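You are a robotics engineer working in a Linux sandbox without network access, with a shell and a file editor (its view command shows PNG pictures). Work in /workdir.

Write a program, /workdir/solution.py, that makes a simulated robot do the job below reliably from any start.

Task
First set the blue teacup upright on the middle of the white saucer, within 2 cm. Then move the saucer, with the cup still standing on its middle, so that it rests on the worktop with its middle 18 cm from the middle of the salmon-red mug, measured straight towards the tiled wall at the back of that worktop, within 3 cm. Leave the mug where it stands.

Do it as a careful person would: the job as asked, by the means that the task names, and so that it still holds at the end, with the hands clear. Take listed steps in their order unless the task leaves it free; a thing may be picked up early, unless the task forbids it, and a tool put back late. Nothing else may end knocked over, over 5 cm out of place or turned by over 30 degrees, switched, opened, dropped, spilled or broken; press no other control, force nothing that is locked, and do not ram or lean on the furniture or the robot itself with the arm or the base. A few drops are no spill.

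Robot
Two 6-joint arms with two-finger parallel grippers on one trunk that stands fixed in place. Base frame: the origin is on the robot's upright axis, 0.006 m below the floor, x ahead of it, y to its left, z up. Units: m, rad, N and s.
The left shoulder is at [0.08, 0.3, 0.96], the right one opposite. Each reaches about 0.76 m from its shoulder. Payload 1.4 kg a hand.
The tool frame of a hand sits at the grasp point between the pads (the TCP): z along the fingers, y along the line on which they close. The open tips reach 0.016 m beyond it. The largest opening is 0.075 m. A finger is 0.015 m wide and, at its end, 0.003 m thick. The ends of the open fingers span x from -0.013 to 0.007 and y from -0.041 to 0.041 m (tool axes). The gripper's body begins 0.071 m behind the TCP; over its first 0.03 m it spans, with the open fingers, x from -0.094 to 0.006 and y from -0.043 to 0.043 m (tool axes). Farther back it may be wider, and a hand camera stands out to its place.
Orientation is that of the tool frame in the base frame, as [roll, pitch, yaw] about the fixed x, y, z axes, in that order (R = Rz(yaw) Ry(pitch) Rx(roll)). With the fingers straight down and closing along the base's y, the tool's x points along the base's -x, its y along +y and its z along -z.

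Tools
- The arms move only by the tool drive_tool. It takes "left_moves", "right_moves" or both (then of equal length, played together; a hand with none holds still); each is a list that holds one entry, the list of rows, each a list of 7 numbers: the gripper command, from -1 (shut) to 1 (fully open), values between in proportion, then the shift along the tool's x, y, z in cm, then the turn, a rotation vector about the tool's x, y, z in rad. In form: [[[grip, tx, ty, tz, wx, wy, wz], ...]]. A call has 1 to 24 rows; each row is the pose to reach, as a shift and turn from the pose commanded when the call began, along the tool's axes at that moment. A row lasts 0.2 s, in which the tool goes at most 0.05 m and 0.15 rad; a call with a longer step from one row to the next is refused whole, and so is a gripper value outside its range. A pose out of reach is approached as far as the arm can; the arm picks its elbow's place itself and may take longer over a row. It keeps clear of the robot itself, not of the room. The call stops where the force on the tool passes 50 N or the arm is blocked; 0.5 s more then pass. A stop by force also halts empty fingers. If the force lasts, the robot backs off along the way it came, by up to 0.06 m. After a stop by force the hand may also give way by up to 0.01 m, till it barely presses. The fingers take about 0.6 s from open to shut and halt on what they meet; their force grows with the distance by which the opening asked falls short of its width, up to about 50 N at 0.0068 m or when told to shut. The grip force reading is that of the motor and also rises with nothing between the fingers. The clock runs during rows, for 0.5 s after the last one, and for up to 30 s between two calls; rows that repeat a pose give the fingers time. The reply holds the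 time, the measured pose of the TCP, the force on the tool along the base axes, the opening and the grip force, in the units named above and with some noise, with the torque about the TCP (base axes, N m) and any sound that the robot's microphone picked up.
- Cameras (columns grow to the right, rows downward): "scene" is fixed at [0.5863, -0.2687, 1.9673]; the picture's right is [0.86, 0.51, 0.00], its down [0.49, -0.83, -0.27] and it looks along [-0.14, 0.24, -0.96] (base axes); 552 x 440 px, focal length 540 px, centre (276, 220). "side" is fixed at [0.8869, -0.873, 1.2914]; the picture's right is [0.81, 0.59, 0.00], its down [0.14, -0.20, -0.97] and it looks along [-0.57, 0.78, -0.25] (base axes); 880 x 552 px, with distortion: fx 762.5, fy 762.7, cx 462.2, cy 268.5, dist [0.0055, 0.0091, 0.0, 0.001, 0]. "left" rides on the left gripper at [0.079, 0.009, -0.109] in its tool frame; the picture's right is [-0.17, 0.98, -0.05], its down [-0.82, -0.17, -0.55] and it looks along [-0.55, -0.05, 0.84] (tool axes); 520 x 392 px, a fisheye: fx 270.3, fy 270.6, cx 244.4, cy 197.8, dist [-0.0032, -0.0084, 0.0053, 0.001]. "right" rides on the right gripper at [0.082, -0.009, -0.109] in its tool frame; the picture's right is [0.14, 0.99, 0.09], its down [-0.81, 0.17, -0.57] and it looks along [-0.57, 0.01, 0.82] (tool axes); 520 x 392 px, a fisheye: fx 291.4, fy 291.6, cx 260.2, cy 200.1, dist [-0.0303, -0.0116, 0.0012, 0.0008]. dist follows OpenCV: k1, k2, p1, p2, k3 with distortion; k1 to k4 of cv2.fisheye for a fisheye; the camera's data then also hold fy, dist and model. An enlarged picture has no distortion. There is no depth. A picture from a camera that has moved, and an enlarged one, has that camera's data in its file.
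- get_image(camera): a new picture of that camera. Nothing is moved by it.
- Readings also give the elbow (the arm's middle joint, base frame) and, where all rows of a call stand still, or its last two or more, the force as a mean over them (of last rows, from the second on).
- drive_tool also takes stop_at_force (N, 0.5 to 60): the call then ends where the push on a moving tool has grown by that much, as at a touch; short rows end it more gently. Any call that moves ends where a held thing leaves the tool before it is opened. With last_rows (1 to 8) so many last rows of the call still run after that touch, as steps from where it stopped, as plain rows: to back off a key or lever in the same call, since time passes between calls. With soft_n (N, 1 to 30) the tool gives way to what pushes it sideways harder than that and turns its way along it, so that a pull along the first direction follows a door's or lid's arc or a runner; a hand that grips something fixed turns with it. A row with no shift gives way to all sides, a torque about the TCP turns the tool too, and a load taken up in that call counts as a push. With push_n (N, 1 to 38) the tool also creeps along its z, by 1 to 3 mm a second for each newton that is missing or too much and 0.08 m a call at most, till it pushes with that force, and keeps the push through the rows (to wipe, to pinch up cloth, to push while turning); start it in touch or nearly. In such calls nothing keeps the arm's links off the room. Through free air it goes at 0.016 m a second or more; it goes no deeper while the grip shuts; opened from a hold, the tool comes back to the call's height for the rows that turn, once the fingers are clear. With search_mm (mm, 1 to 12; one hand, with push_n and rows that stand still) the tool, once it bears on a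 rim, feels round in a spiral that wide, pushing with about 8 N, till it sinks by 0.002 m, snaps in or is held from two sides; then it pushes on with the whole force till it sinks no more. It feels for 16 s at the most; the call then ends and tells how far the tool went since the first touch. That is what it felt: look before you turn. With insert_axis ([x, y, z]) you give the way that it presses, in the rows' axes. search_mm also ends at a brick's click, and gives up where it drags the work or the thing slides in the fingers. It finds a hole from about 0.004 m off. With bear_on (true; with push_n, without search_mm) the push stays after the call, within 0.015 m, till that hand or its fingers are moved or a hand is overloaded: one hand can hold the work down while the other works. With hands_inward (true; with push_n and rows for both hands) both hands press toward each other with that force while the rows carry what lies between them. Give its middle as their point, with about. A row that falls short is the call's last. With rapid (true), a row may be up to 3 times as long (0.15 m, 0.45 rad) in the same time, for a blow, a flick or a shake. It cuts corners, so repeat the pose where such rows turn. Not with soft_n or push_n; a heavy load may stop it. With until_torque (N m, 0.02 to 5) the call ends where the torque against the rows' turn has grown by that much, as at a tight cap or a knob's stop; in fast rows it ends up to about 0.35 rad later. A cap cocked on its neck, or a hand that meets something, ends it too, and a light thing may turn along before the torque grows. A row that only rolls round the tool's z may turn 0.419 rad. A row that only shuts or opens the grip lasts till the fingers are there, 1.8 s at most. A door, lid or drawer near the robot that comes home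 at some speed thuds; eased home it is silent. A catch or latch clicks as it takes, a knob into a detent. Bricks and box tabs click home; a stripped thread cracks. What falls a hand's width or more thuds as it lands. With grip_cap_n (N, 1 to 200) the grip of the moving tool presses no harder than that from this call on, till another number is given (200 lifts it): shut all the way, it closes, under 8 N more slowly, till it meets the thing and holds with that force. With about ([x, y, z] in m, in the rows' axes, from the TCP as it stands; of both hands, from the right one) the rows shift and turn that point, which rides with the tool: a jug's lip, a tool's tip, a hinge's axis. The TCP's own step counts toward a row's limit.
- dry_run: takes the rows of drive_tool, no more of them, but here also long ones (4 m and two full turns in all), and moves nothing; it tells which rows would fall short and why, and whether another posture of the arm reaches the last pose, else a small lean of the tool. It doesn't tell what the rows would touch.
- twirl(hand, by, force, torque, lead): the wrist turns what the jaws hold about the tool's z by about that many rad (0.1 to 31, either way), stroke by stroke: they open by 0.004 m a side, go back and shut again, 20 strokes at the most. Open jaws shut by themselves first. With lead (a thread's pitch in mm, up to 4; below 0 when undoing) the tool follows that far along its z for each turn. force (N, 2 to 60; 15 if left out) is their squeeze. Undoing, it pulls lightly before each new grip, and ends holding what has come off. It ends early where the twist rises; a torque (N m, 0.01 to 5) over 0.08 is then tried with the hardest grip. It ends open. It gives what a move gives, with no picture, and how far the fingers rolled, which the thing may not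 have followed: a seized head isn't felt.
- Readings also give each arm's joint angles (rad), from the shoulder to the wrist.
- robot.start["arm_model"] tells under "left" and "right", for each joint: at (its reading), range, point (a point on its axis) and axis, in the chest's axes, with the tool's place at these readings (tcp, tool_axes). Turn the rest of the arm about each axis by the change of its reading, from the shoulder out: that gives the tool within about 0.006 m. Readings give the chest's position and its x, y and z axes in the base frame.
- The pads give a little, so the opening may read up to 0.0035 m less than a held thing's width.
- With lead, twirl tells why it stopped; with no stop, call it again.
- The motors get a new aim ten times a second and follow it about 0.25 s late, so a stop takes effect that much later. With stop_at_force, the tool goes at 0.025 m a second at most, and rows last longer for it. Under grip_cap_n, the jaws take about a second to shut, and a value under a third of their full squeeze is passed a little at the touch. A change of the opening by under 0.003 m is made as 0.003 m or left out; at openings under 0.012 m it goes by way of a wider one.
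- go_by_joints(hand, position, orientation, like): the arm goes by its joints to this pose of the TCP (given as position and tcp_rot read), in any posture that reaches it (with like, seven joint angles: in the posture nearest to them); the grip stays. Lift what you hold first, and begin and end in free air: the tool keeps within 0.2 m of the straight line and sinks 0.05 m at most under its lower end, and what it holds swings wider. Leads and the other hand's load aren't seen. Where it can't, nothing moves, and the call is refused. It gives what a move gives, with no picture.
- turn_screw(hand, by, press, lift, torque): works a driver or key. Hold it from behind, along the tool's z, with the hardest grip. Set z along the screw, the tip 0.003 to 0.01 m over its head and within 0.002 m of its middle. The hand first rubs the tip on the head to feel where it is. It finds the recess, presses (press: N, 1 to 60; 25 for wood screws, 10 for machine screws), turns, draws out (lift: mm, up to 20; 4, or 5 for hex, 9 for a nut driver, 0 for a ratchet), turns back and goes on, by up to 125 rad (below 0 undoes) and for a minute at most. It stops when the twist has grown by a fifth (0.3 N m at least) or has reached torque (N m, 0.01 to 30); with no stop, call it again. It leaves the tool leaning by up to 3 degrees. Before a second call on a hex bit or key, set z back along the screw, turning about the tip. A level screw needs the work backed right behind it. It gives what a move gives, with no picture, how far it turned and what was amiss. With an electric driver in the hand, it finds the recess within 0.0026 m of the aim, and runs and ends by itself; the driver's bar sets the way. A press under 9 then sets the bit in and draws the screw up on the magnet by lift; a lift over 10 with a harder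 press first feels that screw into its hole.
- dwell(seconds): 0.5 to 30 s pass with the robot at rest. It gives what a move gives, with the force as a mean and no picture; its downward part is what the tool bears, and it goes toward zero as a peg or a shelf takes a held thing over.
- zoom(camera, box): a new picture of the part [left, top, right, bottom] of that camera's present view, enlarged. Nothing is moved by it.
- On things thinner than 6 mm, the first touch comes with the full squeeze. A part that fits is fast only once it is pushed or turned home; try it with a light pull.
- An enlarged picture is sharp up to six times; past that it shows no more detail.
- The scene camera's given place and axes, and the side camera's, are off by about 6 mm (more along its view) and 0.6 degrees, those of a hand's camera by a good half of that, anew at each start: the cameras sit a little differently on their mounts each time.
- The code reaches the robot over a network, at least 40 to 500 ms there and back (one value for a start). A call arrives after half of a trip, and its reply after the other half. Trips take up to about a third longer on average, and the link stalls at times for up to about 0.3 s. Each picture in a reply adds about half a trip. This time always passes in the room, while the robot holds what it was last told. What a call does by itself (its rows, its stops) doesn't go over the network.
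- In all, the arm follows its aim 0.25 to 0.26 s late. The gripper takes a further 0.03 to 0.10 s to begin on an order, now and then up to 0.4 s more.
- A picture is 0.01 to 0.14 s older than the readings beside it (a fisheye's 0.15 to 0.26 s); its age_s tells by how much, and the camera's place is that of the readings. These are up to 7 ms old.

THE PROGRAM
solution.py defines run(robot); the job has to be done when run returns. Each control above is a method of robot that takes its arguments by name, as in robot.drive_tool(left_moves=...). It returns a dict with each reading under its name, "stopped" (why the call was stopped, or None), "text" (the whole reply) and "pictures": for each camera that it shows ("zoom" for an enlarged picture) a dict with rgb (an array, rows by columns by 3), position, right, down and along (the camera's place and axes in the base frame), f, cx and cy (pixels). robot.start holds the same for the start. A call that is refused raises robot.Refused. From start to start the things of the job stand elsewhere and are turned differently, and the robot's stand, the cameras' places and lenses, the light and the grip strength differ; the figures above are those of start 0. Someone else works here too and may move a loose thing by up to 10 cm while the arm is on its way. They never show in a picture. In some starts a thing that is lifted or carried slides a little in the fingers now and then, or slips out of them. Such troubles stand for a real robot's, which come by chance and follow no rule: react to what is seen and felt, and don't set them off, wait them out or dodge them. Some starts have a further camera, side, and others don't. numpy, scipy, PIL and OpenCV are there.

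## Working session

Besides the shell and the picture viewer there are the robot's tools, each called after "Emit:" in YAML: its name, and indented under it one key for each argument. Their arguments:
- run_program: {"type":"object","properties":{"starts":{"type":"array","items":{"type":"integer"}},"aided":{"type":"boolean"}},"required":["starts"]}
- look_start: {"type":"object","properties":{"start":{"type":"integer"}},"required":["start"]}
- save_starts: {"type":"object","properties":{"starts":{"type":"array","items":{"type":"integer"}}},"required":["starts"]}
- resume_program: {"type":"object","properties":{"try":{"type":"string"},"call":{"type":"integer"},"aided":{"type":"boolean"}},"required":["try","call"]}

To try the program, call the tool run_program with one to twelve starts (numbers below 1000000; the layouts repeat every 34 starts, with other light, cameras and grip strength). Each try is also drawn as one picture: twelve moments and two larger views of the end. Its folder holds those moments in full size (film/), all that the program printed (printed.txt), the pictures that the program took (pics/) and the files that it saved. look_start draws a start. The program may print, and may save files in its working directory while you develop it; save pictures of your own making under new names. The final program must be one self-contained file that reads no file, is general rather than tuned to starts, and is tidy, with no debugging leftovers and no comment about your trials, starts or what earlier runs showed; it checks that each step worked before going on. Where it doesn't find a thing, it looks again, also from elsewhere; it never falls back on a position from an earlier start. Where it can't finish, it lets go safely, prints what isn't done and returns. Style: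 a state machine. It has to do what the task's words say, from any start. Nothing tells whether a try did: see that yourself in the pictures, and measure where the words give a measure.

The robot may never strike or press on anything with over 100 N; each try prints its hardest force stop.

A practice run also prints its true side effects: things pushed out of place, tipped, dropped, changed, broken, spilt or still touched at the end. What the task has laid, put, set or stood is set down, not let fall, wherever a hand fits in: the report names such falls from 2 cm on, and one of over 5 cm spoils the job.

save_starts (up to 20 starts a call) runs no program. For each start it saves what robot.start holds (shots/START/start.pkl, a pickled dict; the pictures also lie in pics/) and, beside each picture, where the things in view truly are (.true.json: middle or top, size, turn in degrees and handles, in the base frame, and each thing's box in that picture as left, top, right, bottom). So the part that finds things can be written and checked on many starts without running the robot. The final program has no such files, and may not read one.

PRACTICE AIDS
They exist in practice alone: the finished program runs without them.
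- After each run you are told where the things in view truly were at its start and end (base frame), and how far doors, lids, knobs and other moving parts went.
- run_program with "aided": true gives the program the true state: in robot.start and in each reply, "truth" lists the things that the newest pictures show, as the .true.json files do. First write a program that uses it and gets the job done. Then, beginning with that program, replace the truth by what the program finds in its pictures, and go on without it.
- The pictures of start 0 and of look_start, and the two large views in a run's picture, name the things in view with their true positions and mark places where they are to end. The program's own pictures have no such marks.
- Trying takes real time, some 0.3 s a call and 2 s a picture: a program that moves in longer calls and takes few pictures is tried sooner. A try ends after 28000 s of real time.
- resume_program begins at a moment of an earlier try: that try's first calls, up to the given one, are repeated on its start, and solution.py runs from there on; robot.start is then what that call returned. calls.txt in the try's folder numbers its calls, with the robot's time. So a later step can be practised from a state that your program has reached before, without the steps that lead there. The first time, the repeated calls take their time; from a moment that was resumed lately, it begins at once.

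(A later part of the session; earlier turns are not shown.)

```bash
cd /workdir && cat src/d_job.py
```

```text
# ---------------------------------------------------------------- surveying

WORK_AREA = np.array([0.62, 0.0, 0.91]), (0.32, 0.55, 0)  # roughly where a kitchen worktop lies before the robot
UPRIGHT = np.radians(15)
LYING = np.radians([58, 28, 12])  # the tilts at which the cup rests on its wall, its handle and the saucer's rim
TIPPED = np.radians([25, 12])  # the tilts of a saucer with the cup on its rim
STANDING = dict(rise=0.002, lean=0.01, growth=0.01)  # how far the guess at a standing cup may be wrong


def tilted(kind, tilts, pivot):
    """Guesses at a thing that has tipped to any side over an edge at this distance from its axis."""
    return [Thing(kind, pivot * np.sin(tilt) * UP, np.cos(tilt) * UP + np.sin(tilt) * way)
            for tilt in tilts for way in around(12)]


class Eyes:
    """Finds the crockery in the cameras' pictures."""

    def __init__(self, robot):
        self.robot = robot
        self.scene = View(robot.start['pictures']['scene'], 'scene')
        self.close = None  # the last enlargement

    def picture(self, camera):
        return View(self.robot.get_image(camera=camera)['pictures'][camera], camera)

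    def enlarge(self, view, thing):
        half = min(0.1 * view.pixels_per_metre(thing.mouth) / view.size[1], 0.4) * view.size
        centre = np.clip(view.project(thing.mouth), half, view.size - half)
        box = [int(v) for v in (*(centre - half), *(centre + half))]
        return View(self.robot.zoom(camera=view.name, box=box)['pictures']['zoom'])

    def find(self, view, guesses, feet, best=False, **doubts):
        """The first likely place that an enlargement bears out, or the best of a few; else None."""
        tried, found = [], []
        for score, guess in search(view, guesses, feet):
            if score < 0.7 or len(tried) == 3 or found and not best:
                break
            if any(length(guess.foot - foot) < 0.02 for foot in tried):
                continue
            tried.append(guess.foot)
            close = self.close = self.enlarge(view, guess)
            thing = borne_out(close, fit(close, fit(close, guess, **doubts), **doubts))
            if thing:
                found.append(thing)
        return max(found, key=lambda thing: thing.match, default=None)

    def cup_upon(self, saucer):
        """The cup on the saucer that was last enlarged, or None."""
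        return borne_out(self.close, locate(self.close, cup_on(saucer), (0.04, 0.04, 0), **STANDING))

    def saucer_near(self, foot):
        """The saucer as the scene camera shows it near this place, or None."""
        guess = Thing('saucer', foot)
        self.close = self.enlarge(self.scene, guess)
        return borne_out(self.close, locate(self.close, guess, (0.03, 0.03, 0), lean=1e-4, rise=1e-4))

    def tipped_saucer(self, view, feet, floor):
        """A saucer that the cup holds tipped, as it will rest once the cup is lifted, or None."""
        saucer = self.find(view, tilted('saucer', TIPPED, SAUCER_FOOT), feet, best=True, rise=0.03, lean=0.3)
        if saucer and floor is None:
            floor = saucer.foot[2] - SAUCER_FOOT * np.sin(saucer.tilt)
        return saucer and replace(saucer, foot=flat(saucer.foot) + floor * UP, axis=UP)

    def find_cup(self, view, saucer, up, feet):
        """The cup on the saucer, else standing or lying anywhere, or None."""
        return (saucer and self.cup_upon(saucer) or self.find(view, [Thing('cup', 0 * UP, up)], feet, **STANDING)
                or self.find(view, tilted('cup', LYING, 0.024), feet, best=True, rise=0.005, lean=0.3, growth=0.01))

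    def crockery(self, view, floor=None):
        """The saucer, cup and mug that this view shows, by kind; floor is their height if that is known."""
        centre, halves = WORK_AREA
        level = Thing('saucer', centre if floor is None else flat(centre) + floor * UP)
        sway = 0.1 if view.name in SHOULDER else 1e-4
        saucers = [Thing('saucer', rise * UP) for rise in ((-0.02, 0, 0.02, 0.04) if floor is None else [0])]
        feet = grid(level.foot, halves, 0.004)
        saucer = self.find(view, saucers, feet, rise=0.05 if floor is None else 1e-4, lean=sway)
        if not saucer and view.name not in SHOULDER:
            saucer = self.tipped_saucer(view, feet, floor)
        level = saucer or level
        feet = level.place(grid(flat(centre - level.foot), halves, 0.004))
        cup = self.find_cup(view, saucer, level.axis, feet)
        if cup:
            view.ignore(cup)
        mugs = [Thing('mug', 0 * UP, level.axis, scale) for scale in (0.94, 1.0, 1.06)]
        mug = self.find(view, mugs, feet, rise=1e-4, lean=1e-4, growth=0.05)
        return {thing.kind: thing for thing in (saucer, cup, mug) if thing}

    def borrow(self, things, seen):
        """Add to things what only another camera has found, lined up by a thing that both show at the same place.

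        What that camera has not seen clearly counts only if the scene camera shows part of its outline too.
        """
        shared = [kind for kind in things if kind in seen and length(things[kind].foot - seen[kind].foot) < 0.07]
        if not shared:
            return
        mine, theirs = things[shared[0]].foot, seen[shared[0]].foot
        level = seen['saucer'].lean if 'saucer' in seen else np.eye(3)
        for kind in seen.keys() - things.keys():
            thing = replace(seen[kind], foot=mine + (seen[kind].foot - theirs) @ level, axis=seen[kind].axis @ level)
            if thing.match > 0.7 or locate(self.enlarge(self.scene, thing), thing, (0.02, 0.02, 0)).match > 0.45:
                things[kind] = thing


# ---------------------------------------------------------------- the job

CUP_TOLERANCE, SAUCER_TOLERANCE = 0.013, 0.02
MOST_ROUNDS, MOST_CARRIES = 18, 4


def off_middle(cup, saucer):
    return length(flat(cup.mouth - saucer.mouth))


class Job:
    """A state machine: each state is a method that returns the next one, or None at the end."""

    def __init__(self, robot):
        self.robot, self.eyes = robot, Eyes(robot)
        self.arms = {hand: Arm(robot, hand) for hand in SHOULDER}
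        self.world = None
        self.undone = 'the cup is not on the saucer, nor the saucer in its place'
        self.rounds = self.carries = 0
        self.attempts = []  # each grip so far, and where the mouth of the thing to be taken was
        self.arm = self.side = self.toward = None  # the arm that is out, and how it takes hold
        self.offset = np.zeros(3)  # from where the scene camera shows a thing to where that arm's readings put it
        self.way_out = None  # the opening and the shift that get the fingers off it again
        self.held = None  # the cup in the fingers, in the tool's axes
        self.way = None  # the saucer's planned way
        self.grip, self.saucer_grips = None, {}  # the present hold on the saucer, and all that have been tried

    def run(self):
        state = self.clear_the_view
        while state:
            try:
                state = state()
            except (Setback, self.robot.Refused, np.linalg.LinAlgError) as trouble:
                print(f'{state.__name__}: {trouble}')
                state = self.recover

    # ------------------------------------------------------------ deciding what is next

    def clear_the_view(self):
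        self.rounds += 1
        if self.rounds > MOST_ROUNDS:
            return self.give_up
        for arm in self.arms.values():
            if not arm.folded:
                arm.fold()
        return self.survey

    def survey(self):
        world = self.world = self.observe()
        if world.cup.tilt > UPRIGHT or off_middle(world.cup, world.saucer) > CUP_TOLERANCE:
            self.undone, remedy = 'the cup does not stand on the middle of the saucer', self.reach_for_cup
        elif length(flat(world.saucer.foot - world.goal)) > SAUCER_TOLERANCE:
            self.undone, remedy = 'the saucer is not in its place behind the mug', self.reach_for_saucer
        else:
            print('Done: the cup stands on the saucer, and the saucer behind the mug.')
            return None
        return remedy if self.rounds < MOST_ROUNDS else self.give_up

    def observe(self):
        known = self.world
        view = self.eyes.picture('scene')
        things = self.eyes.crockery(view, known.edge[2] if known else None)
        for camera in ('side', 'right', 'left'):
            if len(things) < len(RIM) and camera in self.robot.start['pictures']:
                self.eyes.borrow(things, self.look_from(camera))
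        if len(things) < len(RIM):
            raise Setback(f'no camera shows the {" or ".join(RIM.keys() - things.keys())}')
        edge, back = (known.edge, known.back) if known else self.find_worktop(view, things)
        for thing in things.values():
            if (thing.foot - edge) @ back < 0 or abs(thing.foot[2] - edge[2]) > 0.07:
                raise Setback(f'the {thing.kind} is not seen on the worktop')
        return World(**things, edge=edge, back=back, clutter=Clutter(view, edge, back, things.values()))

    def find_worktop(self, view, things):
        nearest = min((thing.foot for thing in things.values()), key=lambda foot: foot[0])
        edge, back, clarity = front_edge(view, flat(nearest) + things['saucer'].foot * UP)
        if clarity < 0.09:
            raise Setback("the worktop's front edge is not to be seen")
        return edge, back

    def look_from(self, camera):
        arm = self.arms.get(camera)
        if arm:
            arm.follow([LOOKOUT[camera]])
        seen = self.eyes.crockery(self.eyes.picture(camera))
        if arm:
            arm.fold()
        return seen

    def failed_on(self, thing):
        """The grips that have been tried on a thing without moving it."""
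        return [grip for grip, mouth in self.attempts if length(mouth - thing.mouth) < 0.008]

    def give_up(self):
        print(f'Not done: {self.undone}.')

    # ------------------------------------------------------------ checks

    def sight(self, view, expected, halves, least=0.38, **doubts):
        """Measure a thing with the hand's camera, where the arm's readings put it."""
        seen = locate(view, replace(expected, scale=1.0), halves, **doubts)
        if seen.match < least or seen.axis @ expected.axis < np.cos(np.radians(25)):
            raise Setback(f'the {seen.kind} is not where it was')
        return seen

    def sight_cup(self, view):
        """A first look at the cup; on the saucer, whose rim may pass for a nearer cup's, both are sought together."""
        cup, saucer = self.world.cup, self.world.saucer
        if off_middle(cup, saucer) > 0.045:
            return self.sight(view, cup, [0.04] * 3)
        shifts = grid(0, [0.04] * 3, 0.005)
        score = sum(contrast(view, thing, thing.foot + shifts, 0.004) for thing in (cup, saucer))
        return self.sight(view, replace(cup, foot=cup.foot + shifts[score.argmax()]), [0.015] * 3)

    def measure_held(self, view):
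        arm = self.arm
        if not arm.holds('cup'):
            raise Setback('the cup is not in the fingers')
        cup = locate(view, carried(self.held, arm.place, arm.axes), [0.015] * 3, lean=0.2)
        if cup.match > 0.35:
            self.held = replace(cup, foot=(cup.foot - arm.place) @ arm.axes, axis=cup.axis @ arm.axes)
        view.ignore(carried(self.held, arm.place, arm.axes))

    def saucer_in_hand(self, foot):
        """Whether the fingers feel a pinched saucer, or the hand's camera shows a hooked one's cup at this place."""
        if not self.grip.hooked:
            return self.arm.holds('saucer')
        expected = cup_on(Thing('saucer', foot + self.offset))
        cup = locate(self.eyes.picture(self.arm.hand), expected, [0.02] * 3)
        return cup.match > 0.4 and length(flat(cup.mouth - expected.mouth)) < 0.03

    # ------------------------------------------------------------ the cup onto the saucer

    def reach_for_cup(self):
        hand, self.side, self.toward = choose_cup_grip(self.world, self.failed_on(self.world.cup))
        self.attempts.append(((hand, self.side), self.world.cup.mouth))
        self.arm = self.arms[hand]
        _, pinch, _, lean = plan_pinch(self.world, hand, self.side, self.world.cup, [self.toward])
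        hover = over_cup(hand, pinch, self.world.cup)
        self.arm.follow(plan_transit(self.world, hand, hover), opening=cup_opening(lean))
        return self.pinch_cup

    def pinch_cup(self):
        """Come closer till two looks agree on the cup's place, then pinch its rim."""
        arm, world, cup = self.arm, self.world, self.world.cup
        for look in range(4):
            view = self.eyes.picture(arm.hand)
            cup = self.sight(view, cup, [0.015] * 3) if look else self.sight_cup(view)
            before, self.offset = self.offset, cup.mouth - world.cup.mouth
            steady = length(flat(self.offset - before)) < 0.01
            if length(flat(self.offset)) > 0.04 and not steady:
                raise Setback('the cup has been moved')
            cost, pinch, _, lean = plan_pinch(world, arm.hand, self.side, cup, [self.toward], self.offset, 0.016)
            if not np.isfinite(cost):
                raise Setback('the cup is out of reach')
            outward = out_of_cup(cup, forward(arm.hand, pinch)[1])
            arm.follow([shifted(arm.hand, pinch, 0.035 * outward)], 0.015, cup_opening(lean))
            if look and steady:
                break
        self.way_out = cup_opening(lean), 0.045 * outward
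        arm.settle([shifted(arm.hand, pinch, 0.015 * outward), pinch], tries=1)
        for force in (7, 15, 30):
            arm.shut(force)
        if not arm.holds('cup'):
            raise Setback('the fingers have missed the cup')
        self.held, self.carries, arm.load = pinched_cup(self.side), 0, 1.5
        return self.carry_cup

    def way_down(self, stand):
        cost, *way = plan_set_down(self.world, self.arm.hand, self.held, stand)
        if not np.isfinite(cost):
            raise Setback('the place for the cup is out of reach')
        return way

    def hover_cup(self, stand, rise=0.0):
        """Lift the cup just clear of the saucer's rim and bring it over the place where it is to stand."""
        arm, height = self.arm, self.world.edge[2] + self.offset[2] + 0.034 + rise
        drawn_in = shifted(arm.hand, arm.posture, -0.005 * heading(arm.posture[0]))
        arm.settle([at_height(arm.hand, drawn_in, self.held, height)], tries=3)
        self.measure_held(self.eyes.picture(arm.hand))
        over = self.way_down(stand)[0]
        arm.settle(at_height(arm.hand, np.linspace(arm.posture, over, 7)[1:], self.held, height), 0.02, tries=1)

    def carry_cup(self):
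        """Each new attempt goes higher, from where the hand's camera sees more."""
        self.carries += 1
        self.hover_cup(cup_on(Thing('saucer', self.world.saucer.foot + self.offset)), 0.035 * (self.carries - 1))
        return self.place_cup

    def place_cup(self):
        arm, world = self.arm, self.world
        saucer = Thing('saucer', world.saucer.foot + self.offset)
        for clearance, halves in ((0.014, [0.11, 0.11, 0.025]), (0.006, [0.012] * 3)):
            view = self.eyes.picture(arm.hand)
            self.measure_held(view)
            saucer = self.sight(view, saucer, halves)
            moved = flat(saucer.foot - self.offset - world.saucer.foot)
            if length(moved) > 0.03:
                world.saucer.foot = world.saucer.foot + moved
                self.hover_cup(cup_on(saucer))
            self.offset = saucer.foot - world.saucer.foot
            arm.settle([shifted(arm.hand, self.way_down(cup_on(saucer))[0], clearance * UP)], 0.008, tries=1)
        return self.set_down(cup_on(saucer))

    def put_cup_back(self):
        """Stand the cup down on the way by which it came, and no farther back than where it was taken."""
        self.carries += 1
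        way = flat(self.world.cup.mouth - self.world.saucer.foot)
        stand = Thing('cup', self.world.saucer.foot + self.offset + min(length(way), 0.15) * unit(way))
        self.hover_cup(stand)
        return self.set_down(stand)

    def set_down(self, stand):
        """Stand the cup down, let it take its own weight, and open the fingers as it rights itself."""
        arm = self.arm
        down, righted, tilt = self.way_down(stand)
        arm.follow([down], 0.006)
        arm.load = 0.0
        arm.follow([shifted(arm.hand, down, -0.003 * UP)], 0.006)
        self.held, self.way_out = None, (cup_opening(tilt + CUP_WALL_LEAN), 0.045 * out_of_cup(stand, arm.axes))
        self.world.cup = replace(self.world.cup, foot=stand.foot - self.offset, axis=UP)
        arm.follow(np.linspace(down, righted, 4), 0.005, np.clip(0.008 + 0.022 * np.tan(tilt), 0.013, 0.04))
        return self.let_go

    # ------------------------------------------------------------ the saucer to its place

    def reach_for_saucer(self):
        hand, self.side, lean, self.way = plan_slide(self.world, self.failed_on(self.world.saucer))
        self.attempts.append(((hand, self.side, lean), self.world.saucer.mouth))
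        self.arm, self.offset, self.toward = self.arms[hand], np.zeros(3), self.way[0, 3]
        self.grip = self.saucer_grips.setdefault((hand, self.side, lean), SaucerGrip(hand, self.side, lean))
        pinch = self.grip.posture(self.world.saucer.foot, self.toward)
        hover = shifted(hand, pinch, 0.06 * UP + 1.15 * self.grip.before_rim(self.toward))
        self.arm.follow(plan_transit(self.world, hand, hover), opening=self.grip.opening)
        return self.straddle_rim

    def straddle_rim(self):
        """Measure the saucer from above and again from the rim's height, and bring the fingers astride the rim."""
        arm, world, before = self.arm, self.world, self.grip.before_rim(self.toward)
        view = self.eyes.picture(arm.hand)
        cup = self.sight_cup(view)
        view.ignore(cup)
        saucer = self.sight(view, Thing('saucer', world.saucer.foot + cup.foot - world.cup.foot, cup.axis), [0.012] * 3)
        self.approach_rim(saucer, [before + 0.018 * UP, before])
        view = self.eyes.picture(arm.hand)
        view.ignore(cup)
        saucer = self.sight(view, saucer, (0.008, 0.008, 0.005), least=0.25, shift=0.005, rise=0.003, lean=0.02)
        self.approach_rim(saucer, [self.grip.hooked * before / 6])
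        return self.hook_saucer if self.grip.hooked else self.pinch_saucer

    def approach_rim(self, saucer, shifts):
        """Go through these places about the hold on the saucer."""
        self.grip.note_resting(saucer, self.toward)
        self.offset, self.way_out = saucer.foot - self.world.saucer.foot, self.grip.way_out(self.toward)
        self.arm.settle([shifted(self.arm.hand, self.grip.hold, shift) for shift in shifts], tries=1)

    def pinch_saucer(self):
        arm, grip = self.arm, self.grip
        arm.follow([grip.hold], 0.008, 0.007)
        arm.shut(200)
        pinched = locate(self.eyes.picture(arm.hand), grip.resting, (0, 0, 0.01), lean=0.06, shift=0.003)
        if pinched.match > 0.3 and pinched.axis @ grip.resting.axis > np.cos(np.radians(7)):
            grip.note_pinched(pinched, arm.axes)
        elif not arm.holds('saucer'):
            raise Setback('the saucer is neither seen nor felt between the fingers')
        return self.slide_saucer

    def hook_saucer(self):
        """Close the fingers loosely about the rim and rest the inner one lightly on the saucer."""
        arm, grip = self.arm, self.grip
        arm.load = 0.0
        arm.follow([grip.hold], 0.008, 0.005 + 0.02 * np.sin(SAUCER_RIM_LEAN - grip.lean))
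        arm.follow([shifted(arm.hand, grip.hold, -0.007 * UP)], 0.003)
        self.offset = self.offset + (arm.place - forward(arm.hand, grip.hold)[0] - 0.007) * UP
        return self.slide_saucer

    def slide_saucer(self):
        for leg in [self.way[:1], *np.array_split(self.way, np.ceil(len(self.way) / 6))]:
            miss = self.slide_along(leg)
        if miss > 0.005:
            self.slide_along(self.way[-1:])
        return self.let_go

    def slide_along(self, leg):
        """Go along a leg of the way; see that the cup has stayed on the middle, and by how much the saucer is off."""
        arm, far = self.arm, len(leg) > 1
        try:
            path = [self.grip.posture(row[:3] + self.offset, row[3]) for row in leg]
            arm.follow(path, 0.001 if far else 0.003, gently=far)
        finally:
            toward = bearing(arm.axes[:, 2])
            self.way_out = self.grip.way_out(toward)
            self.world.cup.foot = flat(arm.place - self.offset) + 0.07 * heading(toward) + self.world.cup.foot * UP
        saucer = self.eyes.saucer_near(leg[-1, :3])
        if not (saucer or self.saucer_in_hand(leg[-1, :3])):
            raise Setback('the saucer has slipped from the fingers')
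        if not saucer:
            return 0.0
        cup, miss = self.eyes.cup_upon(saucer), flat(saucer.foot - leg[-1, :3])
        if cup and off_middle(cup, saucer) > CUP_TOLERANCE + 0.002:
            raise Setback('the cup has shifted on the saucer')
        self.offset = self.offset - miss
        return length(miss)

    # ------------------------------------------------------------ getting clear

    def recover(self):
        if self.held and self.arm.holds('cup'):
            if self.carries < MOST_CARRIES:
                return self.carry_cup
            return self.put_cup_back if self.carries == MOST_CARRIES else self.lower_cup
        if self.way_out:
            return self.let_go
        return self.withdraw if self.arm else self.clear_the_view

    def lower_cup(self):
        """Rest a cup that cannot be taken anywhere on what lies under it."""
        arm, held, self.held = self.arm, self.held, None
        arm.follow([at_height(arm.hand, arm.posture, held, self.world.edge[2] + self.offset[2] + WELL_HEIGHT)], 0.006)
        return self.let_go

    def let_go(self):
        arm, (opening, shift), here = self.arm, self.way_out, self.arm.posture
        self.held, self.way_out, arm.load = None, None, 0.0
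        if arm.grip < opening:
            arm.follow([here] * 2, 0.008, opening)
        arm.follow([shifted(arm.hand, here, shift)], 0.011)
        return self.withdraw

    def withdraw(self):
        arm, self.arm = self.arm, None
        arm.follow(plan_transit(self.world, arm.hand, arm.posture)[-2::-1])
        return self.clear_the_view


def run(robot):
    Job(robot).run()
```

```bash
cd /workdir && cat src/b_arm.py src/c_plan.py
```

```text
# ---------------------------------------------------------------- the arms
# A posture is (swing, shoulder, elbow, wrist pitch, wrist yaw, roll); a path is an array of postures.

SHOULDER = {'right': np.array([0.06, -0.3, 0.96]), 'left': np.array([0.06, 0.3, 0.96])}
HUB, UPPER_ARM, FOREARM, WRIST, FOREARM_BEND = 0.02, 0.264, 0.2523, 0.074, 0.2402
TOOL = np.array([0.044, 0.0, 0.1663])
LOWEST = np.array([-2.0, -1.5, 0.26, -1.525, -1.5, -2.04])
HIGHEST = np.array([2.0, 2.0, 2.79, 1.525, 1.5, 2.04])
SPARE = np.array([0.9, 0.1, 0.1, 0.035, 0.2, 0.06])
FRICTION = np.array([0.003, 0.011, 0.006, 0.006, 0.005, 0.005])  # rad that a joint stays behind
STIFFNESS = np.array([80, 80, 80, 10, 10, 10])  # N m / rad
THINNEST = {'cup': 0.0012, 'saucer': 0.0002}  # the least that the opening reads with a rim in the jaws
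FOLDED = np.array([0.0, -0.66, 1.82, 1.22, 0.0, 0.0])
LOOKOUT = {'right': np.array([0.5, -0.36, 0.9, 1.48, 0.0, 0.0]), 'left': np.array([-0.5, -0.36, 0.9, 1.48, 0.0, 0.0])}


class Setback(Exception):
    """A step has not gone as it should."""


def forward(hand, posture):
    """The tool's place and axes, and the places of elbow and wrist."""
    swing, shoulder, elbow, pitch, yaw, roll = np.asarray(posture).T
    out, dip = heading(swing), shoulder + elbow + FOREARM_BEND + pitch

    def link(angle):
        return np.sin(angle)[..., None] * out + np.cos(angle)[..., None] * UP

    axes = (Rotation.from_euler('ZY', np.stack([swing, dip], -1))
            * Rotation.from_euler('XZ', np.stack([yaw, roll], -1))).as_matrix()
    at_elbow = SHOULDER[hand] + HUB * out + UPPER_ARM * link(shoulder)
    at_wrist = at_elbow + FOREARM * link(shoulder + elbow)
    return at_wrist + WRIST * link(dip) + axes @ TOOL, axes, at_elbow, at_wrist


def inverse(hand, place, axes):
    """The elbow-up posture for a tool pose; the arm comes out straight where it is too short."""
    x, z = axes[..., 0], axes[..., 2]
    root = place - axes @ TOOL - SHOULDER[hand]
    swing = bearing(root)
    out, across = heading(swing), heading(swing + np.pi / 2)
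    dip = np.arctan2((z * out).sum(-1), z[..., 2]) % (2 * np.pi)
    level_x = np.cos(dip)[..., None] * out - np.sin(dip)[..., None] * UP
    roll = np.arctan2((x * np.cross(z, level_x)).sum(-1), (x * level_x).sum(-1))
    ahead, above = length(flat(root)) - WRIST * np.sin(dip) - HUB, root[..., 2] - WRIST * np.cos(dip)
    cosine = (ahead ** 2 + above ** 2 - UPPER_ARM ** 2 - FOREARM ** 2) / (2 * UPPER_ARM * FOREARM)
    elbow = np.arccos(np.clip(cosine, -1, 1))
    shoulder = np.arctan2(ahead, above) - np.arctan2(FOREARM * np.sin(elbow), UPPER_ARM + FOREARM * np.cos(elbow))
    return np.stack([swing, shoulder, elbow, dip - shoulder - elbow - FOREARM_BEND,
                     -np.arcsin(np.clip((z * across).sum(-1), -1, 1)), roll], -1)


def reachable(postures):
    return ((postures > LOWEST + SPARE) & (postures < HIGHEST - SPARE)).all(-1)


def within_limits(postures):
    """The nearest postures that the joints allow; a straight elbow is bent without lowering the wrist."""
    bend = np.maximum(LOWEST[2] - postures[..., 2:3], 0)
    return np.clip(postures + bend * [0, -0.49, 1, -0.51, 0, 0], LOWEST, HIGHEST)


def shifted(hand, posture, shift):
    """The posture with the tool moved by shift; a steep tool leans forward as far as the joints need for that."""
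    place, axes = forward(hand, posture)[:2]
    leans = np.linspace(0, max(np.radians(50) - np.arcsin(min(length(flat(axes[:, 2])), 1)), 0), 60)
    options = inverse(hand, place + shift, turn(np.outer(leans, heading(posture[0] - np.pi / 2))) @ axes)
    allowed = within_limits(options)
    return allowed[(allowed == options).all(1).argmax()]


def raised(hand, postures, rise):
    """The postures with the tool higher by rise, by the shoulder alone."""
    lever = length(flat(forward(hand, postures)[0] - SHOULDER[hand])) - HUB
    return postures - np.multiply.outer(rise / lever, np.eye(6)[1])


def subdivide(hand, path, step):
    """The path after its first posture, in steps no longer than step for the tool."""
    pieces = []
    for a, b in zip(path[:-1], path[1:]):
        places, axes = forward(hand, np.linspace(a, b, 9))[:2]
        turns = Rotation.from_matrix(axes[1:] @ axes[:-1].transpose(0, 2, 1)).magnitude()
        count = 8 * max(length(np.diff(places, axis=0)).max() / step, turns.max() / min(0.13, 5 * step))
        pieces.append(np.linspace(a, b, int(count) + 2)[1:])
    return np.concatenate(pieces)


class Arm:
    """One arm, driven with allowance for the friction in its joints and their give under a load."""

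    def __init__(self, robot, hand):
        self.robot, self.hand = robot, hand
        self.note(robot.start)
        self.aim, self.grip, self.load, self.folded = (self.place, self.axes), self.opening, 0.0, False

    def note(self, reply):
        self.place = np.array(reply[self.hand + '_position'])
        self.axes = Rotation.from_euler('xyz', reply[self.hand + '_tcp_rot']).as_matrix()
        self.posture = inverse(self.hand, self.place, self.axes)
        self.opening = reply[self.hand + '_opening']

    def holds(self, kind):
        return THINNEST[kind] < self.opening < 0.014

    def play(self, places, axes, grips, **options):
        self.folded = False
        for first in range(0, len(places), 24):
            part = slice(first, first + 24)
            origin, frame = self.aim
            rows = np.c_[np.clip(grips[part] / 0.0375 - 1, -1, 1), 100 * (places[part] - origin) @ frame,
                         Rotation.from_matrix(frame.T @ axes[part]).as_rotvec()]
            reply = self.robot.drive_tool(**{self.hand + '_moves': [rows.tolist()]}, **options)
            self.note(reply)
            if reply['stopped'] or 'out of reach' in reply['text']:
                self.aim = self.place, self.axes
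                raise Setback(reply['stopped'] or 'a pose was out of reach')
            self.aim = places[part][-1], axes[part][-1]

    def levers(self, posture):
        """How far a held thing rises for each joint's turn."""
        places, axes = forward(self.hand, posture + 1e-4 * np.eye(7, 6))[:2]
        heights = places[:, 2] + 0.03 * axes[:, 2, 2]
        return (heights[:6] - heights[6]) / 1e-4

    def follow(self, path, step=0.035, opening=None, gently=False):
        """Go through the postures and come to rest, while the jaws go to the given opening."""
        path = within_limits(np.array(path))
        aims = path + FRICTION * np.clip(np.diff([self.posture, *path], axis=0) / 0.004, -1, 1)
        aims += [self.load * self.levers(posture) / STIFFNESS for posture in path]
        aims = subdivide(self.hand, [inverse(self.hand, *self.aim), *within_limits(aims)], step)
        if gently:
            aims = aims[np.round((len(aims) - 1) * np.sin(np.linspace(0.1, np.pi / 2, 22)) ** 2).astype(int)]
        grips = np.full(len(aims) + 2, self.grip)
        if opening is not None:
            grips, self.grip = np.linspace(max(self.opening, 0.013), opening, len(grips)), opening
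        self.play(*forward(self.hand, np.r_[aims, aims[[-1, -1]]])[:2], grips)

    def settle(self, path, step=0.01, tries=2):
        """Follow the path, then make up for any sag by learning the load."""
        self.follow(path, step)
        end = within_limits(path[-1])
        for _ in range(tries):
            sag = forward(self.hand, end)[0][2] - self.place[2]
            if abs(sag) < 0.004:
                break
            self.load = np.clip(self.load + sag / np.sum(self.levers(end) ** 2 / STIFFNESS), -1.5, 7)
            self.follow([end], 0.008)

    def shut(self, force):
        """Close the jaws where the hand is; the opening tells afterwards what they hold."""
        self.grip = 0.0
        try:
            self.play(self.aim[0][None], self.aim[1][None], np.zeros(1), grip_cap_n=force)
        except Setback:
            pass

    def fold(self):
        """Go up and to the resting posture before the worktop, which also renews the commanded pose."""
        place, axes = forward(self.hand, FOLDED)[:2]
        rise = place[2] - 0.02 - self.place[2]
        if rise > 0.02:
            self.follow([shifted(self.hand, self.posture, share * rise * UP) for share in (0.25, 0.5, 0.75, 1)])
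        like = np.array([0, FOLDED[1], 0, FOLDED[2] + FOREARM_BEND, FOLDED[3], np.pi / 2, 0])
        try:
            self.note(self.robot.go_by_joints(hand=self.hand, position=place.tolist(), like=like.tolist(),
                                              orientation=Rotation.from_matrix(axes).as_euler('xyz').tolist()))
            self.aim = (place, axes) if length(self.place - place) < 0.03 else (self.place, self.axes)
        except self.robot.Refused:
            self.follow([FOLDED])
        self.load, self.folded = 0.0, True


# ---------------------------------------------------------------- planning
# Both cup and saucer are taken by the rim. `side` (1 or -1) says on which side the hand's camera is.

HAND_BALLS = np.array([  # x, y, z and radius in the tool's axes: fingers, body, motor, camera
    [-0.005, 0, 0, 0.012], [-0.015, 0, -0.025, 0.02], [-0.04, 0, -0.032, 0.02], [-0.02, 0, -0.055, 0.028],
    [-0.07, 0, -0.055, 0.028], [-0.015, 0.028, -0.078, 0.022], [-0.015, -0.028, -0.078, 0.022],
    [-0.074, 0.028, -0.078, 0.022], [-0.074, -0.028, -0.078, 0.022], [-0.044, 0, -0.115, 0.033],
    [-0.044, 0, -0.165, 0.038], [0.085, 0, -0.122, 0.022], [0.035, 0, -0.118, 0.02]])
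ARM_SHARES, ARM_RADIUS = np.array([0.4, 0.6, 0.8, 1.0]), 0.04
CUP_WALL_LEAN, SAUCER_RIM_LEAN = np.radians(10), np.radians(67)
SAUCER_LEANS = SAUCER_RIM_LEAN, *np.radians([40, 22])  # the rim is pinched flat or, where room is short, hooked
PAD_ROLL = np.radians(2)  # the shut pads tip a saucer toward the hand's camera
SLIDE_STEP = 0.015


@dataclass
class World:
    """What the scene camera has shown; back points from the worktop's front edge to the wall."""
    cup: Thing
    saucer: Thing
    mug: Thing
    edge: np.ndarray
    back: np.ndarray
    clutter: Clutter

    @property
    def goal(self):
        return flat(self.mug.foot) + 0.18 * self.back + self.saucer.foot * UP

    def crowding(self, hand, postures, things):
        """A cost for each posture that grows as the arm comes near the clutter, the worktop or these things."""
        place, axes, elbow, wrist = forward(hand, postures)
        centres = np.concatenate([place[:, None] + HAND_BALLS[:, :3] @ axes.transpose(0, 2, 1),
                                  elbow[:, None] + ARM_SHARES[:, None] * (wrist - elbow)[:, None]], 1)
        radii = np.r_[HAND_BALLS[:, 3], ARM_RADIUS + 0 * ARM_SHARES]
        cost = 0.25 * nearness((self.clutter.gap(centres) - radii).min(1), 0.03)
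        cost += 1.5 * nearness((self.clutter.gap(centres, 'slim') - radii).min(1), 0.04)
        unseen = self.clutter.gap(centres, 'unseen') - radii
        cost += 0.08 * nearness(unseen.min(1), 0.03) + 2 * np.maximum(-unseen, 0).sum(1)
        cost += nearness((centres[..., 2] - radii)[:, 2:].min(1) - self.edge[2], 0.008)
        for thing in things:
            gap = (gap_to(thing, centres) - radii).min(1)
            cost += nearness(gap, 0.035) + 10 * nearness(gap, 0.014)
        return cost


def nearness(gap, margin):
    return np.clip(1 - gap / margin, 0, 2.5) ** 3


def gap_to(thing, points):
    """How far the points are from a cup or mug and its handle."""
    radius, height = np.multiply(RIM[thing.kind], thing.scale)
    local = (points - thing.foot) @ thing.lean
    body = np.maximum(length(flat(local)) - radius - 0.002, local[..., 2] - height)
    loop = thing.foot + 0.6 * height * thing.axis + (radius + 0.015) * thing.handle
    return np.minimum(body, length(points - loop) - 0.28 * height)


def rim_pinch(thing, toward, lean, side):
    """Tool poses astride the near rim, heading toward and leaning from the thing's axis by these angles."""
    ahead, lean = heading(toward), np.asarray(lean)[..., None]
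    z, outward = np.sin(lean) * ahead - np.cos(lean) * UP, -np.cos(lean) * ahead - np.sin(lean) * UP
    x = np.cross(side * outward, z)
    if thing.kind == 'cup':
        point = 0.062 * UP - 0.0405 * ahead + 0.008 * z + 0.017 * lean * outward
    else:
        point = 0.021 * UP - np.where(lean < SAUCER_RIM_LEAN, 0.073, 0.070) * ahead
    return thing.place(point + 0.0055 * x), thing.lean @ np.stack([x, side * outward, z], -1)


def cup_opening(lean):
    return min(0.05, 0.024 + 0.034 * lean)


def out_of_cup(cup, axes):
    """The direction in which open fingers come off a cup's rim."""
    return unit(0.4 * cup.axis - 0.6 * axes[:, 2])


def over_cup(hand, pinch, cup):
    """The posture from which the hand looks at the cup before this pinch."""
    return shifted(hand, pinch, 0.07 * out_of_cup(cup, forward(hand, pinch)[1]) + 0.01 * UP)


def handle_in_the_way(cup, toward, within=38):
    """Whether the cup's handle points to within so many degrees of fingers that come with this heading."""
    return -heading(toward) @ cup.lean.T @ cup.handle > np.cos(np.radians(within))


def pinched_cup(side):
    """How a cup usually sits in shut fingers, in the tool's axes."""
    cup = Thing('cup', np.zeros(3))
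    place, axes = rim_pinch(cup, 0, CUP_WALL_LEAN, side)
    return replace(cup, foot=-place @ axes, axis=UP @ axes)


def carried(held, place, axes):
    return replace(held, foot=place + axes @ held.foot, axis=axes @ held.axis)


def pairs(first, second):
    return [np.radians(v).ravel() for v in np.meshgrid(first, second)]


def plan_pinch(world, hand, side, cup, towards, offset=0, slack=0.036):
    """The best pinch of the cup from these headings: (cost, posture, heading, lean).

    Where the arm is too short for a deep pinch, the fingers may stay back by as much as slack.
    """
    toward, lean = pairs(np.degrees(towards), np.arange(8, 77))
    deep, axes = rim_pinch(cup, toward, lean, side)
    for short in np.arange(0, slack + 0.001, 0.002):
        place = deep - short * heading(toward)
        postures = inverse(hand, place, axes)
        if reachable(postures).any():
            break
    cost = 2 * lean ** 2 + 200 * short + 0.5 * postures[:, 4] ** 2 + 3 * handle_in_the_way(cup, toward)
    cost += world.crowding(hand, inverse(hand, place - offset, axes), [world.mug])
    cost[~reachable(postures)] = np.inf
    best = cost.argmin()
    return cost[best], postures[best], toward[best], lean[best]


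def plan_set_down(world, hand, held, stand):
    """How to put the held cup on its stand, as upright as the reach allows.

    Gives the cost, the posture in which it touches down, that in which it has righted itself, and the tilt between.
    """
    toward, tilt = pairs(np.arange(-90, 91, 5), np.arange(0, 60))
    ahead = unit(held.foot - (held.foot @ held.axis) * held.axis)
    frame = np.stack([ahead, np.cross(held.axis, ahead), held.axis])
    axes = stand.lean @ Rotation.from_euler('ZY', np.c_[toward, -tilt]).as_matrix() @ frame
    place = stand.foot + CUP_FOOT * np.sin(tilt)[:, None] * UP - axes @ held.foot
    down, righted = inverse(hand, place, axes), inverse(hand, place + 0.05 * tilt[:, None] * (axes @ ahead), axes)
    cost = 3 * tilt + 0.5 * down[:, 4] ** 2 + world.crowding(hand, down, [world.mug])
    cost[~(reachable(down) & reachable(righted))] = np.inf
    best = cost.argmin()
    return cost[best], down[best], righted[best], tilt[best]


def at_height(hand, postures, held, height):
    """The postures raised or lowered till the held cup's lowest point is at this height."""
    skin = held.place(cup_skin())
    for _ in range(3):
        place, axes = forward(hand, postures)[:2]
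        postures = raised(hand, postures, height - place[..., 2] - (axes[..., 2, :] @ skin.T).min(-1))
    return postures


def choose_cup_grip(world, failed=()):
    """The hand, side and heading that best take the cup to the saucer; grips that have failed cost more."""
    options, towards = [], np.radians(np.arange(-180, 180, 5))
    for hand in SHOULDER:
        for side in (1, -1):
            take, first, toward, _ = plan_pinch(world, hand, side, world.cup, towards)
            leave, last = plan_set_down(world, hand, pinched_cup(side), cup_on(world.saucer))[:2]
            if np.isfinite(take + leave):
                way = at_height(hand, np.linspace(first, last, 9), pinched_cup(side), world.edge[2] + 0.035)
                way = np.r_[way, subdivide(hand, plan_transit(world, hand, over_cup(hand, first, world.cup)), 0.02)]
                cost = take + leave + world.crowding(hand, way, [world.mug]).max() + failed.count((hand, side))
                options.append((cost, hand, side, toward))
    if not options:
        raise Setback('the cup is out of reach')
    return min(options)[1:]


def plan_transit(world, hand, target):
    """The freest of a few paths from the folded arm to the target posture."""
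    fingers = unit(flat(forward(hand, target)[1][:, 2]))
    options = []
    for rise in (0.05, 0.1, 0.15):
        for back in (0, 0.04, 0.08):
            above = raised(hand, shifted(hand, target, -back * fingers), rise)
            for aside in (0, 0.25, -0.25, 0.5, -0.5):
                ready = np.r_[np.clip(target[0] + aside, -0.8, 0.8), FOLDED[1:5], target[5]]
                path = np.array([ready, above, target])
                cost = world.crowding(hand, subdivide(hand, path, 0.02), [world.mug, world.cup]).sum()
                options.append((cost + rise + back + 0.3 * abs(aside), path))
    return min(options, key=lambda option: option[0])[1]


def slide_costs(world, hand, side, lean, towards, cells):
    """What it costs this grip to carry the saucer through each cell and heading, and to take or leave it there."""
    place, axes = rim_pinch(Thing('saucer', 0 * UP), towards, lean, side)
    postures = inverse(hand, place[:, None, None] + cells, axes[:, None, None])
    able = reachable(postures)
    crowding = np.zeros(able.shape)
    crowding[able] = world.crowding(hand, postures[able], [world.mug])
    backed_off = [ndimage.shift(layer, 0.03 / SLIDE_STEP * ahead[:2], order=1)
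                  for layer, ahead in zip(crowding, heading(towards))]
    radius = RIM['saucer'][0]
    ground = (nearness(world.clutter.gap(cells) - radius, 0.015)
              + nearness(gap_to(world.mug, cells + 0.02 * UP) - radius, 0.025)
              + nearness((cells - world.edge) @ world.back - 0.05, 0.03))
    strain = postures[..., 4] ** 2 + 4 * nearness(postures[..., 2] - LOWEST[2], 0.45)
    carrying = np.where(able, 1 + strain + 20 * (crowding + ground), np.inf)
    return carrying, 0.05 * carrying + (0.4 + np.array(backed_off) if lean == SAUCER_RIM_LEAN else 1.4 + crowding)


def plan_slide(world, failed=()):
    """The cheapest way of the saucer to its goal, up to the first change of grip: (hand, side, lean, way).

    Each row of the way holds the saucer's foot and the tool's heading. Grips that have failed cost more.
    """
    grips = [(hand, side, lean) for hand in SHOULDER for side in (1, -1) for lean in SAUCER_LEANS]
    towards = np.radians(np.arange(-100, 101, 10))
    journey = np.round((world.saucer.foot - world.goal)[:2] / SLIDE_STEP).astype(int)
    ticks = [np.arange(min(n, 0) - 14, max(n, 0) + 15) * SLIDE_STEP for n in journey]
    cells = world.goal + np.stack(np.meshgrid(*ticks, [0], indexing='ij'), -1)[:, :, 0]
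    aside = length(cells - world.goal)
    carrying, changing = np.stack([slide_costs(world, *grip, towards, cells) for grip in grips], 1)
    changing += 0.4 * np.reshape([failed.count(grip) for grip in grips], (-1, 1, 1, 1))
    hooked = np.reshape([lean < SAUCER_RIM_LEAN for *_, lean in grips], (-1, 1, 1, 1))
    for within, cost in ((38, 1), (np.where(hooked, 38, 25), 4)):
        changing += cost * (handle_in_the_way(world.cup, towards[:, None, None], within) & (aside > 0.016))

    nodes = np.arange(carrying.size).reshape(carrying.shape)
    loose = nodes.size + np.arange(aside.size).reshape(aside.shape)
    links = [(nodes, np.broadcast_to(loose, nodes.shape), changing)]
    for move in grid(0, (1, 1, 1), 1)[:13]:
        a, b = ((..., *(slice(max(s * d, 0), n + min(s * d, 0)) for d, n in zip(move, nodes.shape[1:])))
                for s in (1, -1))
        sideways = (heading(towards + np.pi / 2)[:, :2] @ unit(move[1:]))[:, None, None]
        effort = carrying + hooked * (6 + 30 * sideways ** 2)  # a hooked saucer only follows along the fingers
        links.append((nodes[a], nodes[b], (effort[a] + effort[b]) / 2 * SLIDE_STEP * length(move)))
    tails, heads, weights = (np.concatenate([part.ravel() for part in column]) for column in zip(*links))
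    usable = np.isfinite(weights)
    graph = sparse.csr_matrix((weights[usable], (tails[usable], heads[usable])), [nodes.size + loose.size] * 2)
    source = loose.flat[length(cells - world.saucer.foot).argmin()]
    costs, before = dijkstra(graph, directed=False, indices=source, return_predecessors=True)
    ends = (aside < 0.016) & (loose != source) & np.isfinite(costs[loose])
    if not ends.any():
        raise Setback('the saucer cannot be taken to its place')

    node, leg = loose[ends][(costs[loose] + 100 * aside)[ends].argmin()], []
    while node != source:
        node, leg = before[node], [node, *leg] if node < nodes.size else []
    g, t, i, j = np.unravel_index(leg, nodes.shape)
    feet = cells[i, j] + np.linspace(1, 0, len(leg))[:, None] * (world.saucer.foot - cells[i[0], j[0]])
    way = np.pad(np.c_[feet, towards[t]], ((6, 6), (0, 0)), 'reflect', reflect_type='odd')
    return *grips[g[0]], ndimage.gaussian_filter1d(way, 1.3, axis=0)[6:-6]


class SaucerGrip:
    """The postures in which one hand, from one side, holds the saucer level, so that the cup does not slide."""

    def __init__(self, hand, side, lean):
        self.hand, self.side, self.lean = hand, side, lean
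        self.hooked = lean < SAUCER_RIM_LEAN
        self.opening = 0.03 if self.hooked else 0.025
        self.resting = self.hold = None  # the saucer as it was seen before the hold, and the posture for that hold
        self.sway = np.zeros(2)  # how far the readings lean from level, along the arm and across the hand
        self.level = UP @ self.pose(0 * UP, 0)[1]  # the saucer's axis in the tool's axes, as the pose has it
        self.seated = unit(self.level + [0 if self.hooked else PAD_ROLL, 0, 0])  # and as the shut pads set it

    def pose(self, foot, toward, up=UP):
        return rim_pinch(Thing('saucer', foot, up), toward, self.lean, self.side)

    def before_rim(self, toward):
        """The shift that takes the open fingers off the rim."""
        slope = np.pi / 2 - self.lean if self.hooked else 0
        return 0.03 * (np.sin(slope) * UP - np.cos(slope) * heading(toward))

    def way_out(self, toward):
        return self.opening, self.before_rim(toward) + 0.009 * UP

    def sway_directions(self, foot, toward):
        return heading([inverse(self.hand, *self.pose(foot, toward))[0], toward + np.pi / 2])

    def note_resting(self, saucer, toward):
        self.sway = np.linalg.lstsq(self.sway_directions(saucer.foot, toward).T, saucer.axis, rcond=None)[0]
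        self.resting, self.hold = saucer, self.posture(saucer.foot, toward)

    def note_pinched(self, saucer, axes):
        self.seated = saucer.axis @ axes

    def posture(self, foot, toward):
        place, axes = self.pose(foot, toward, unit(UP + self.sway @ self.sway_directions(foot, toward)))
        return inverse(self.hand, place, axes @ turn_between(self.seated, self.level))
```

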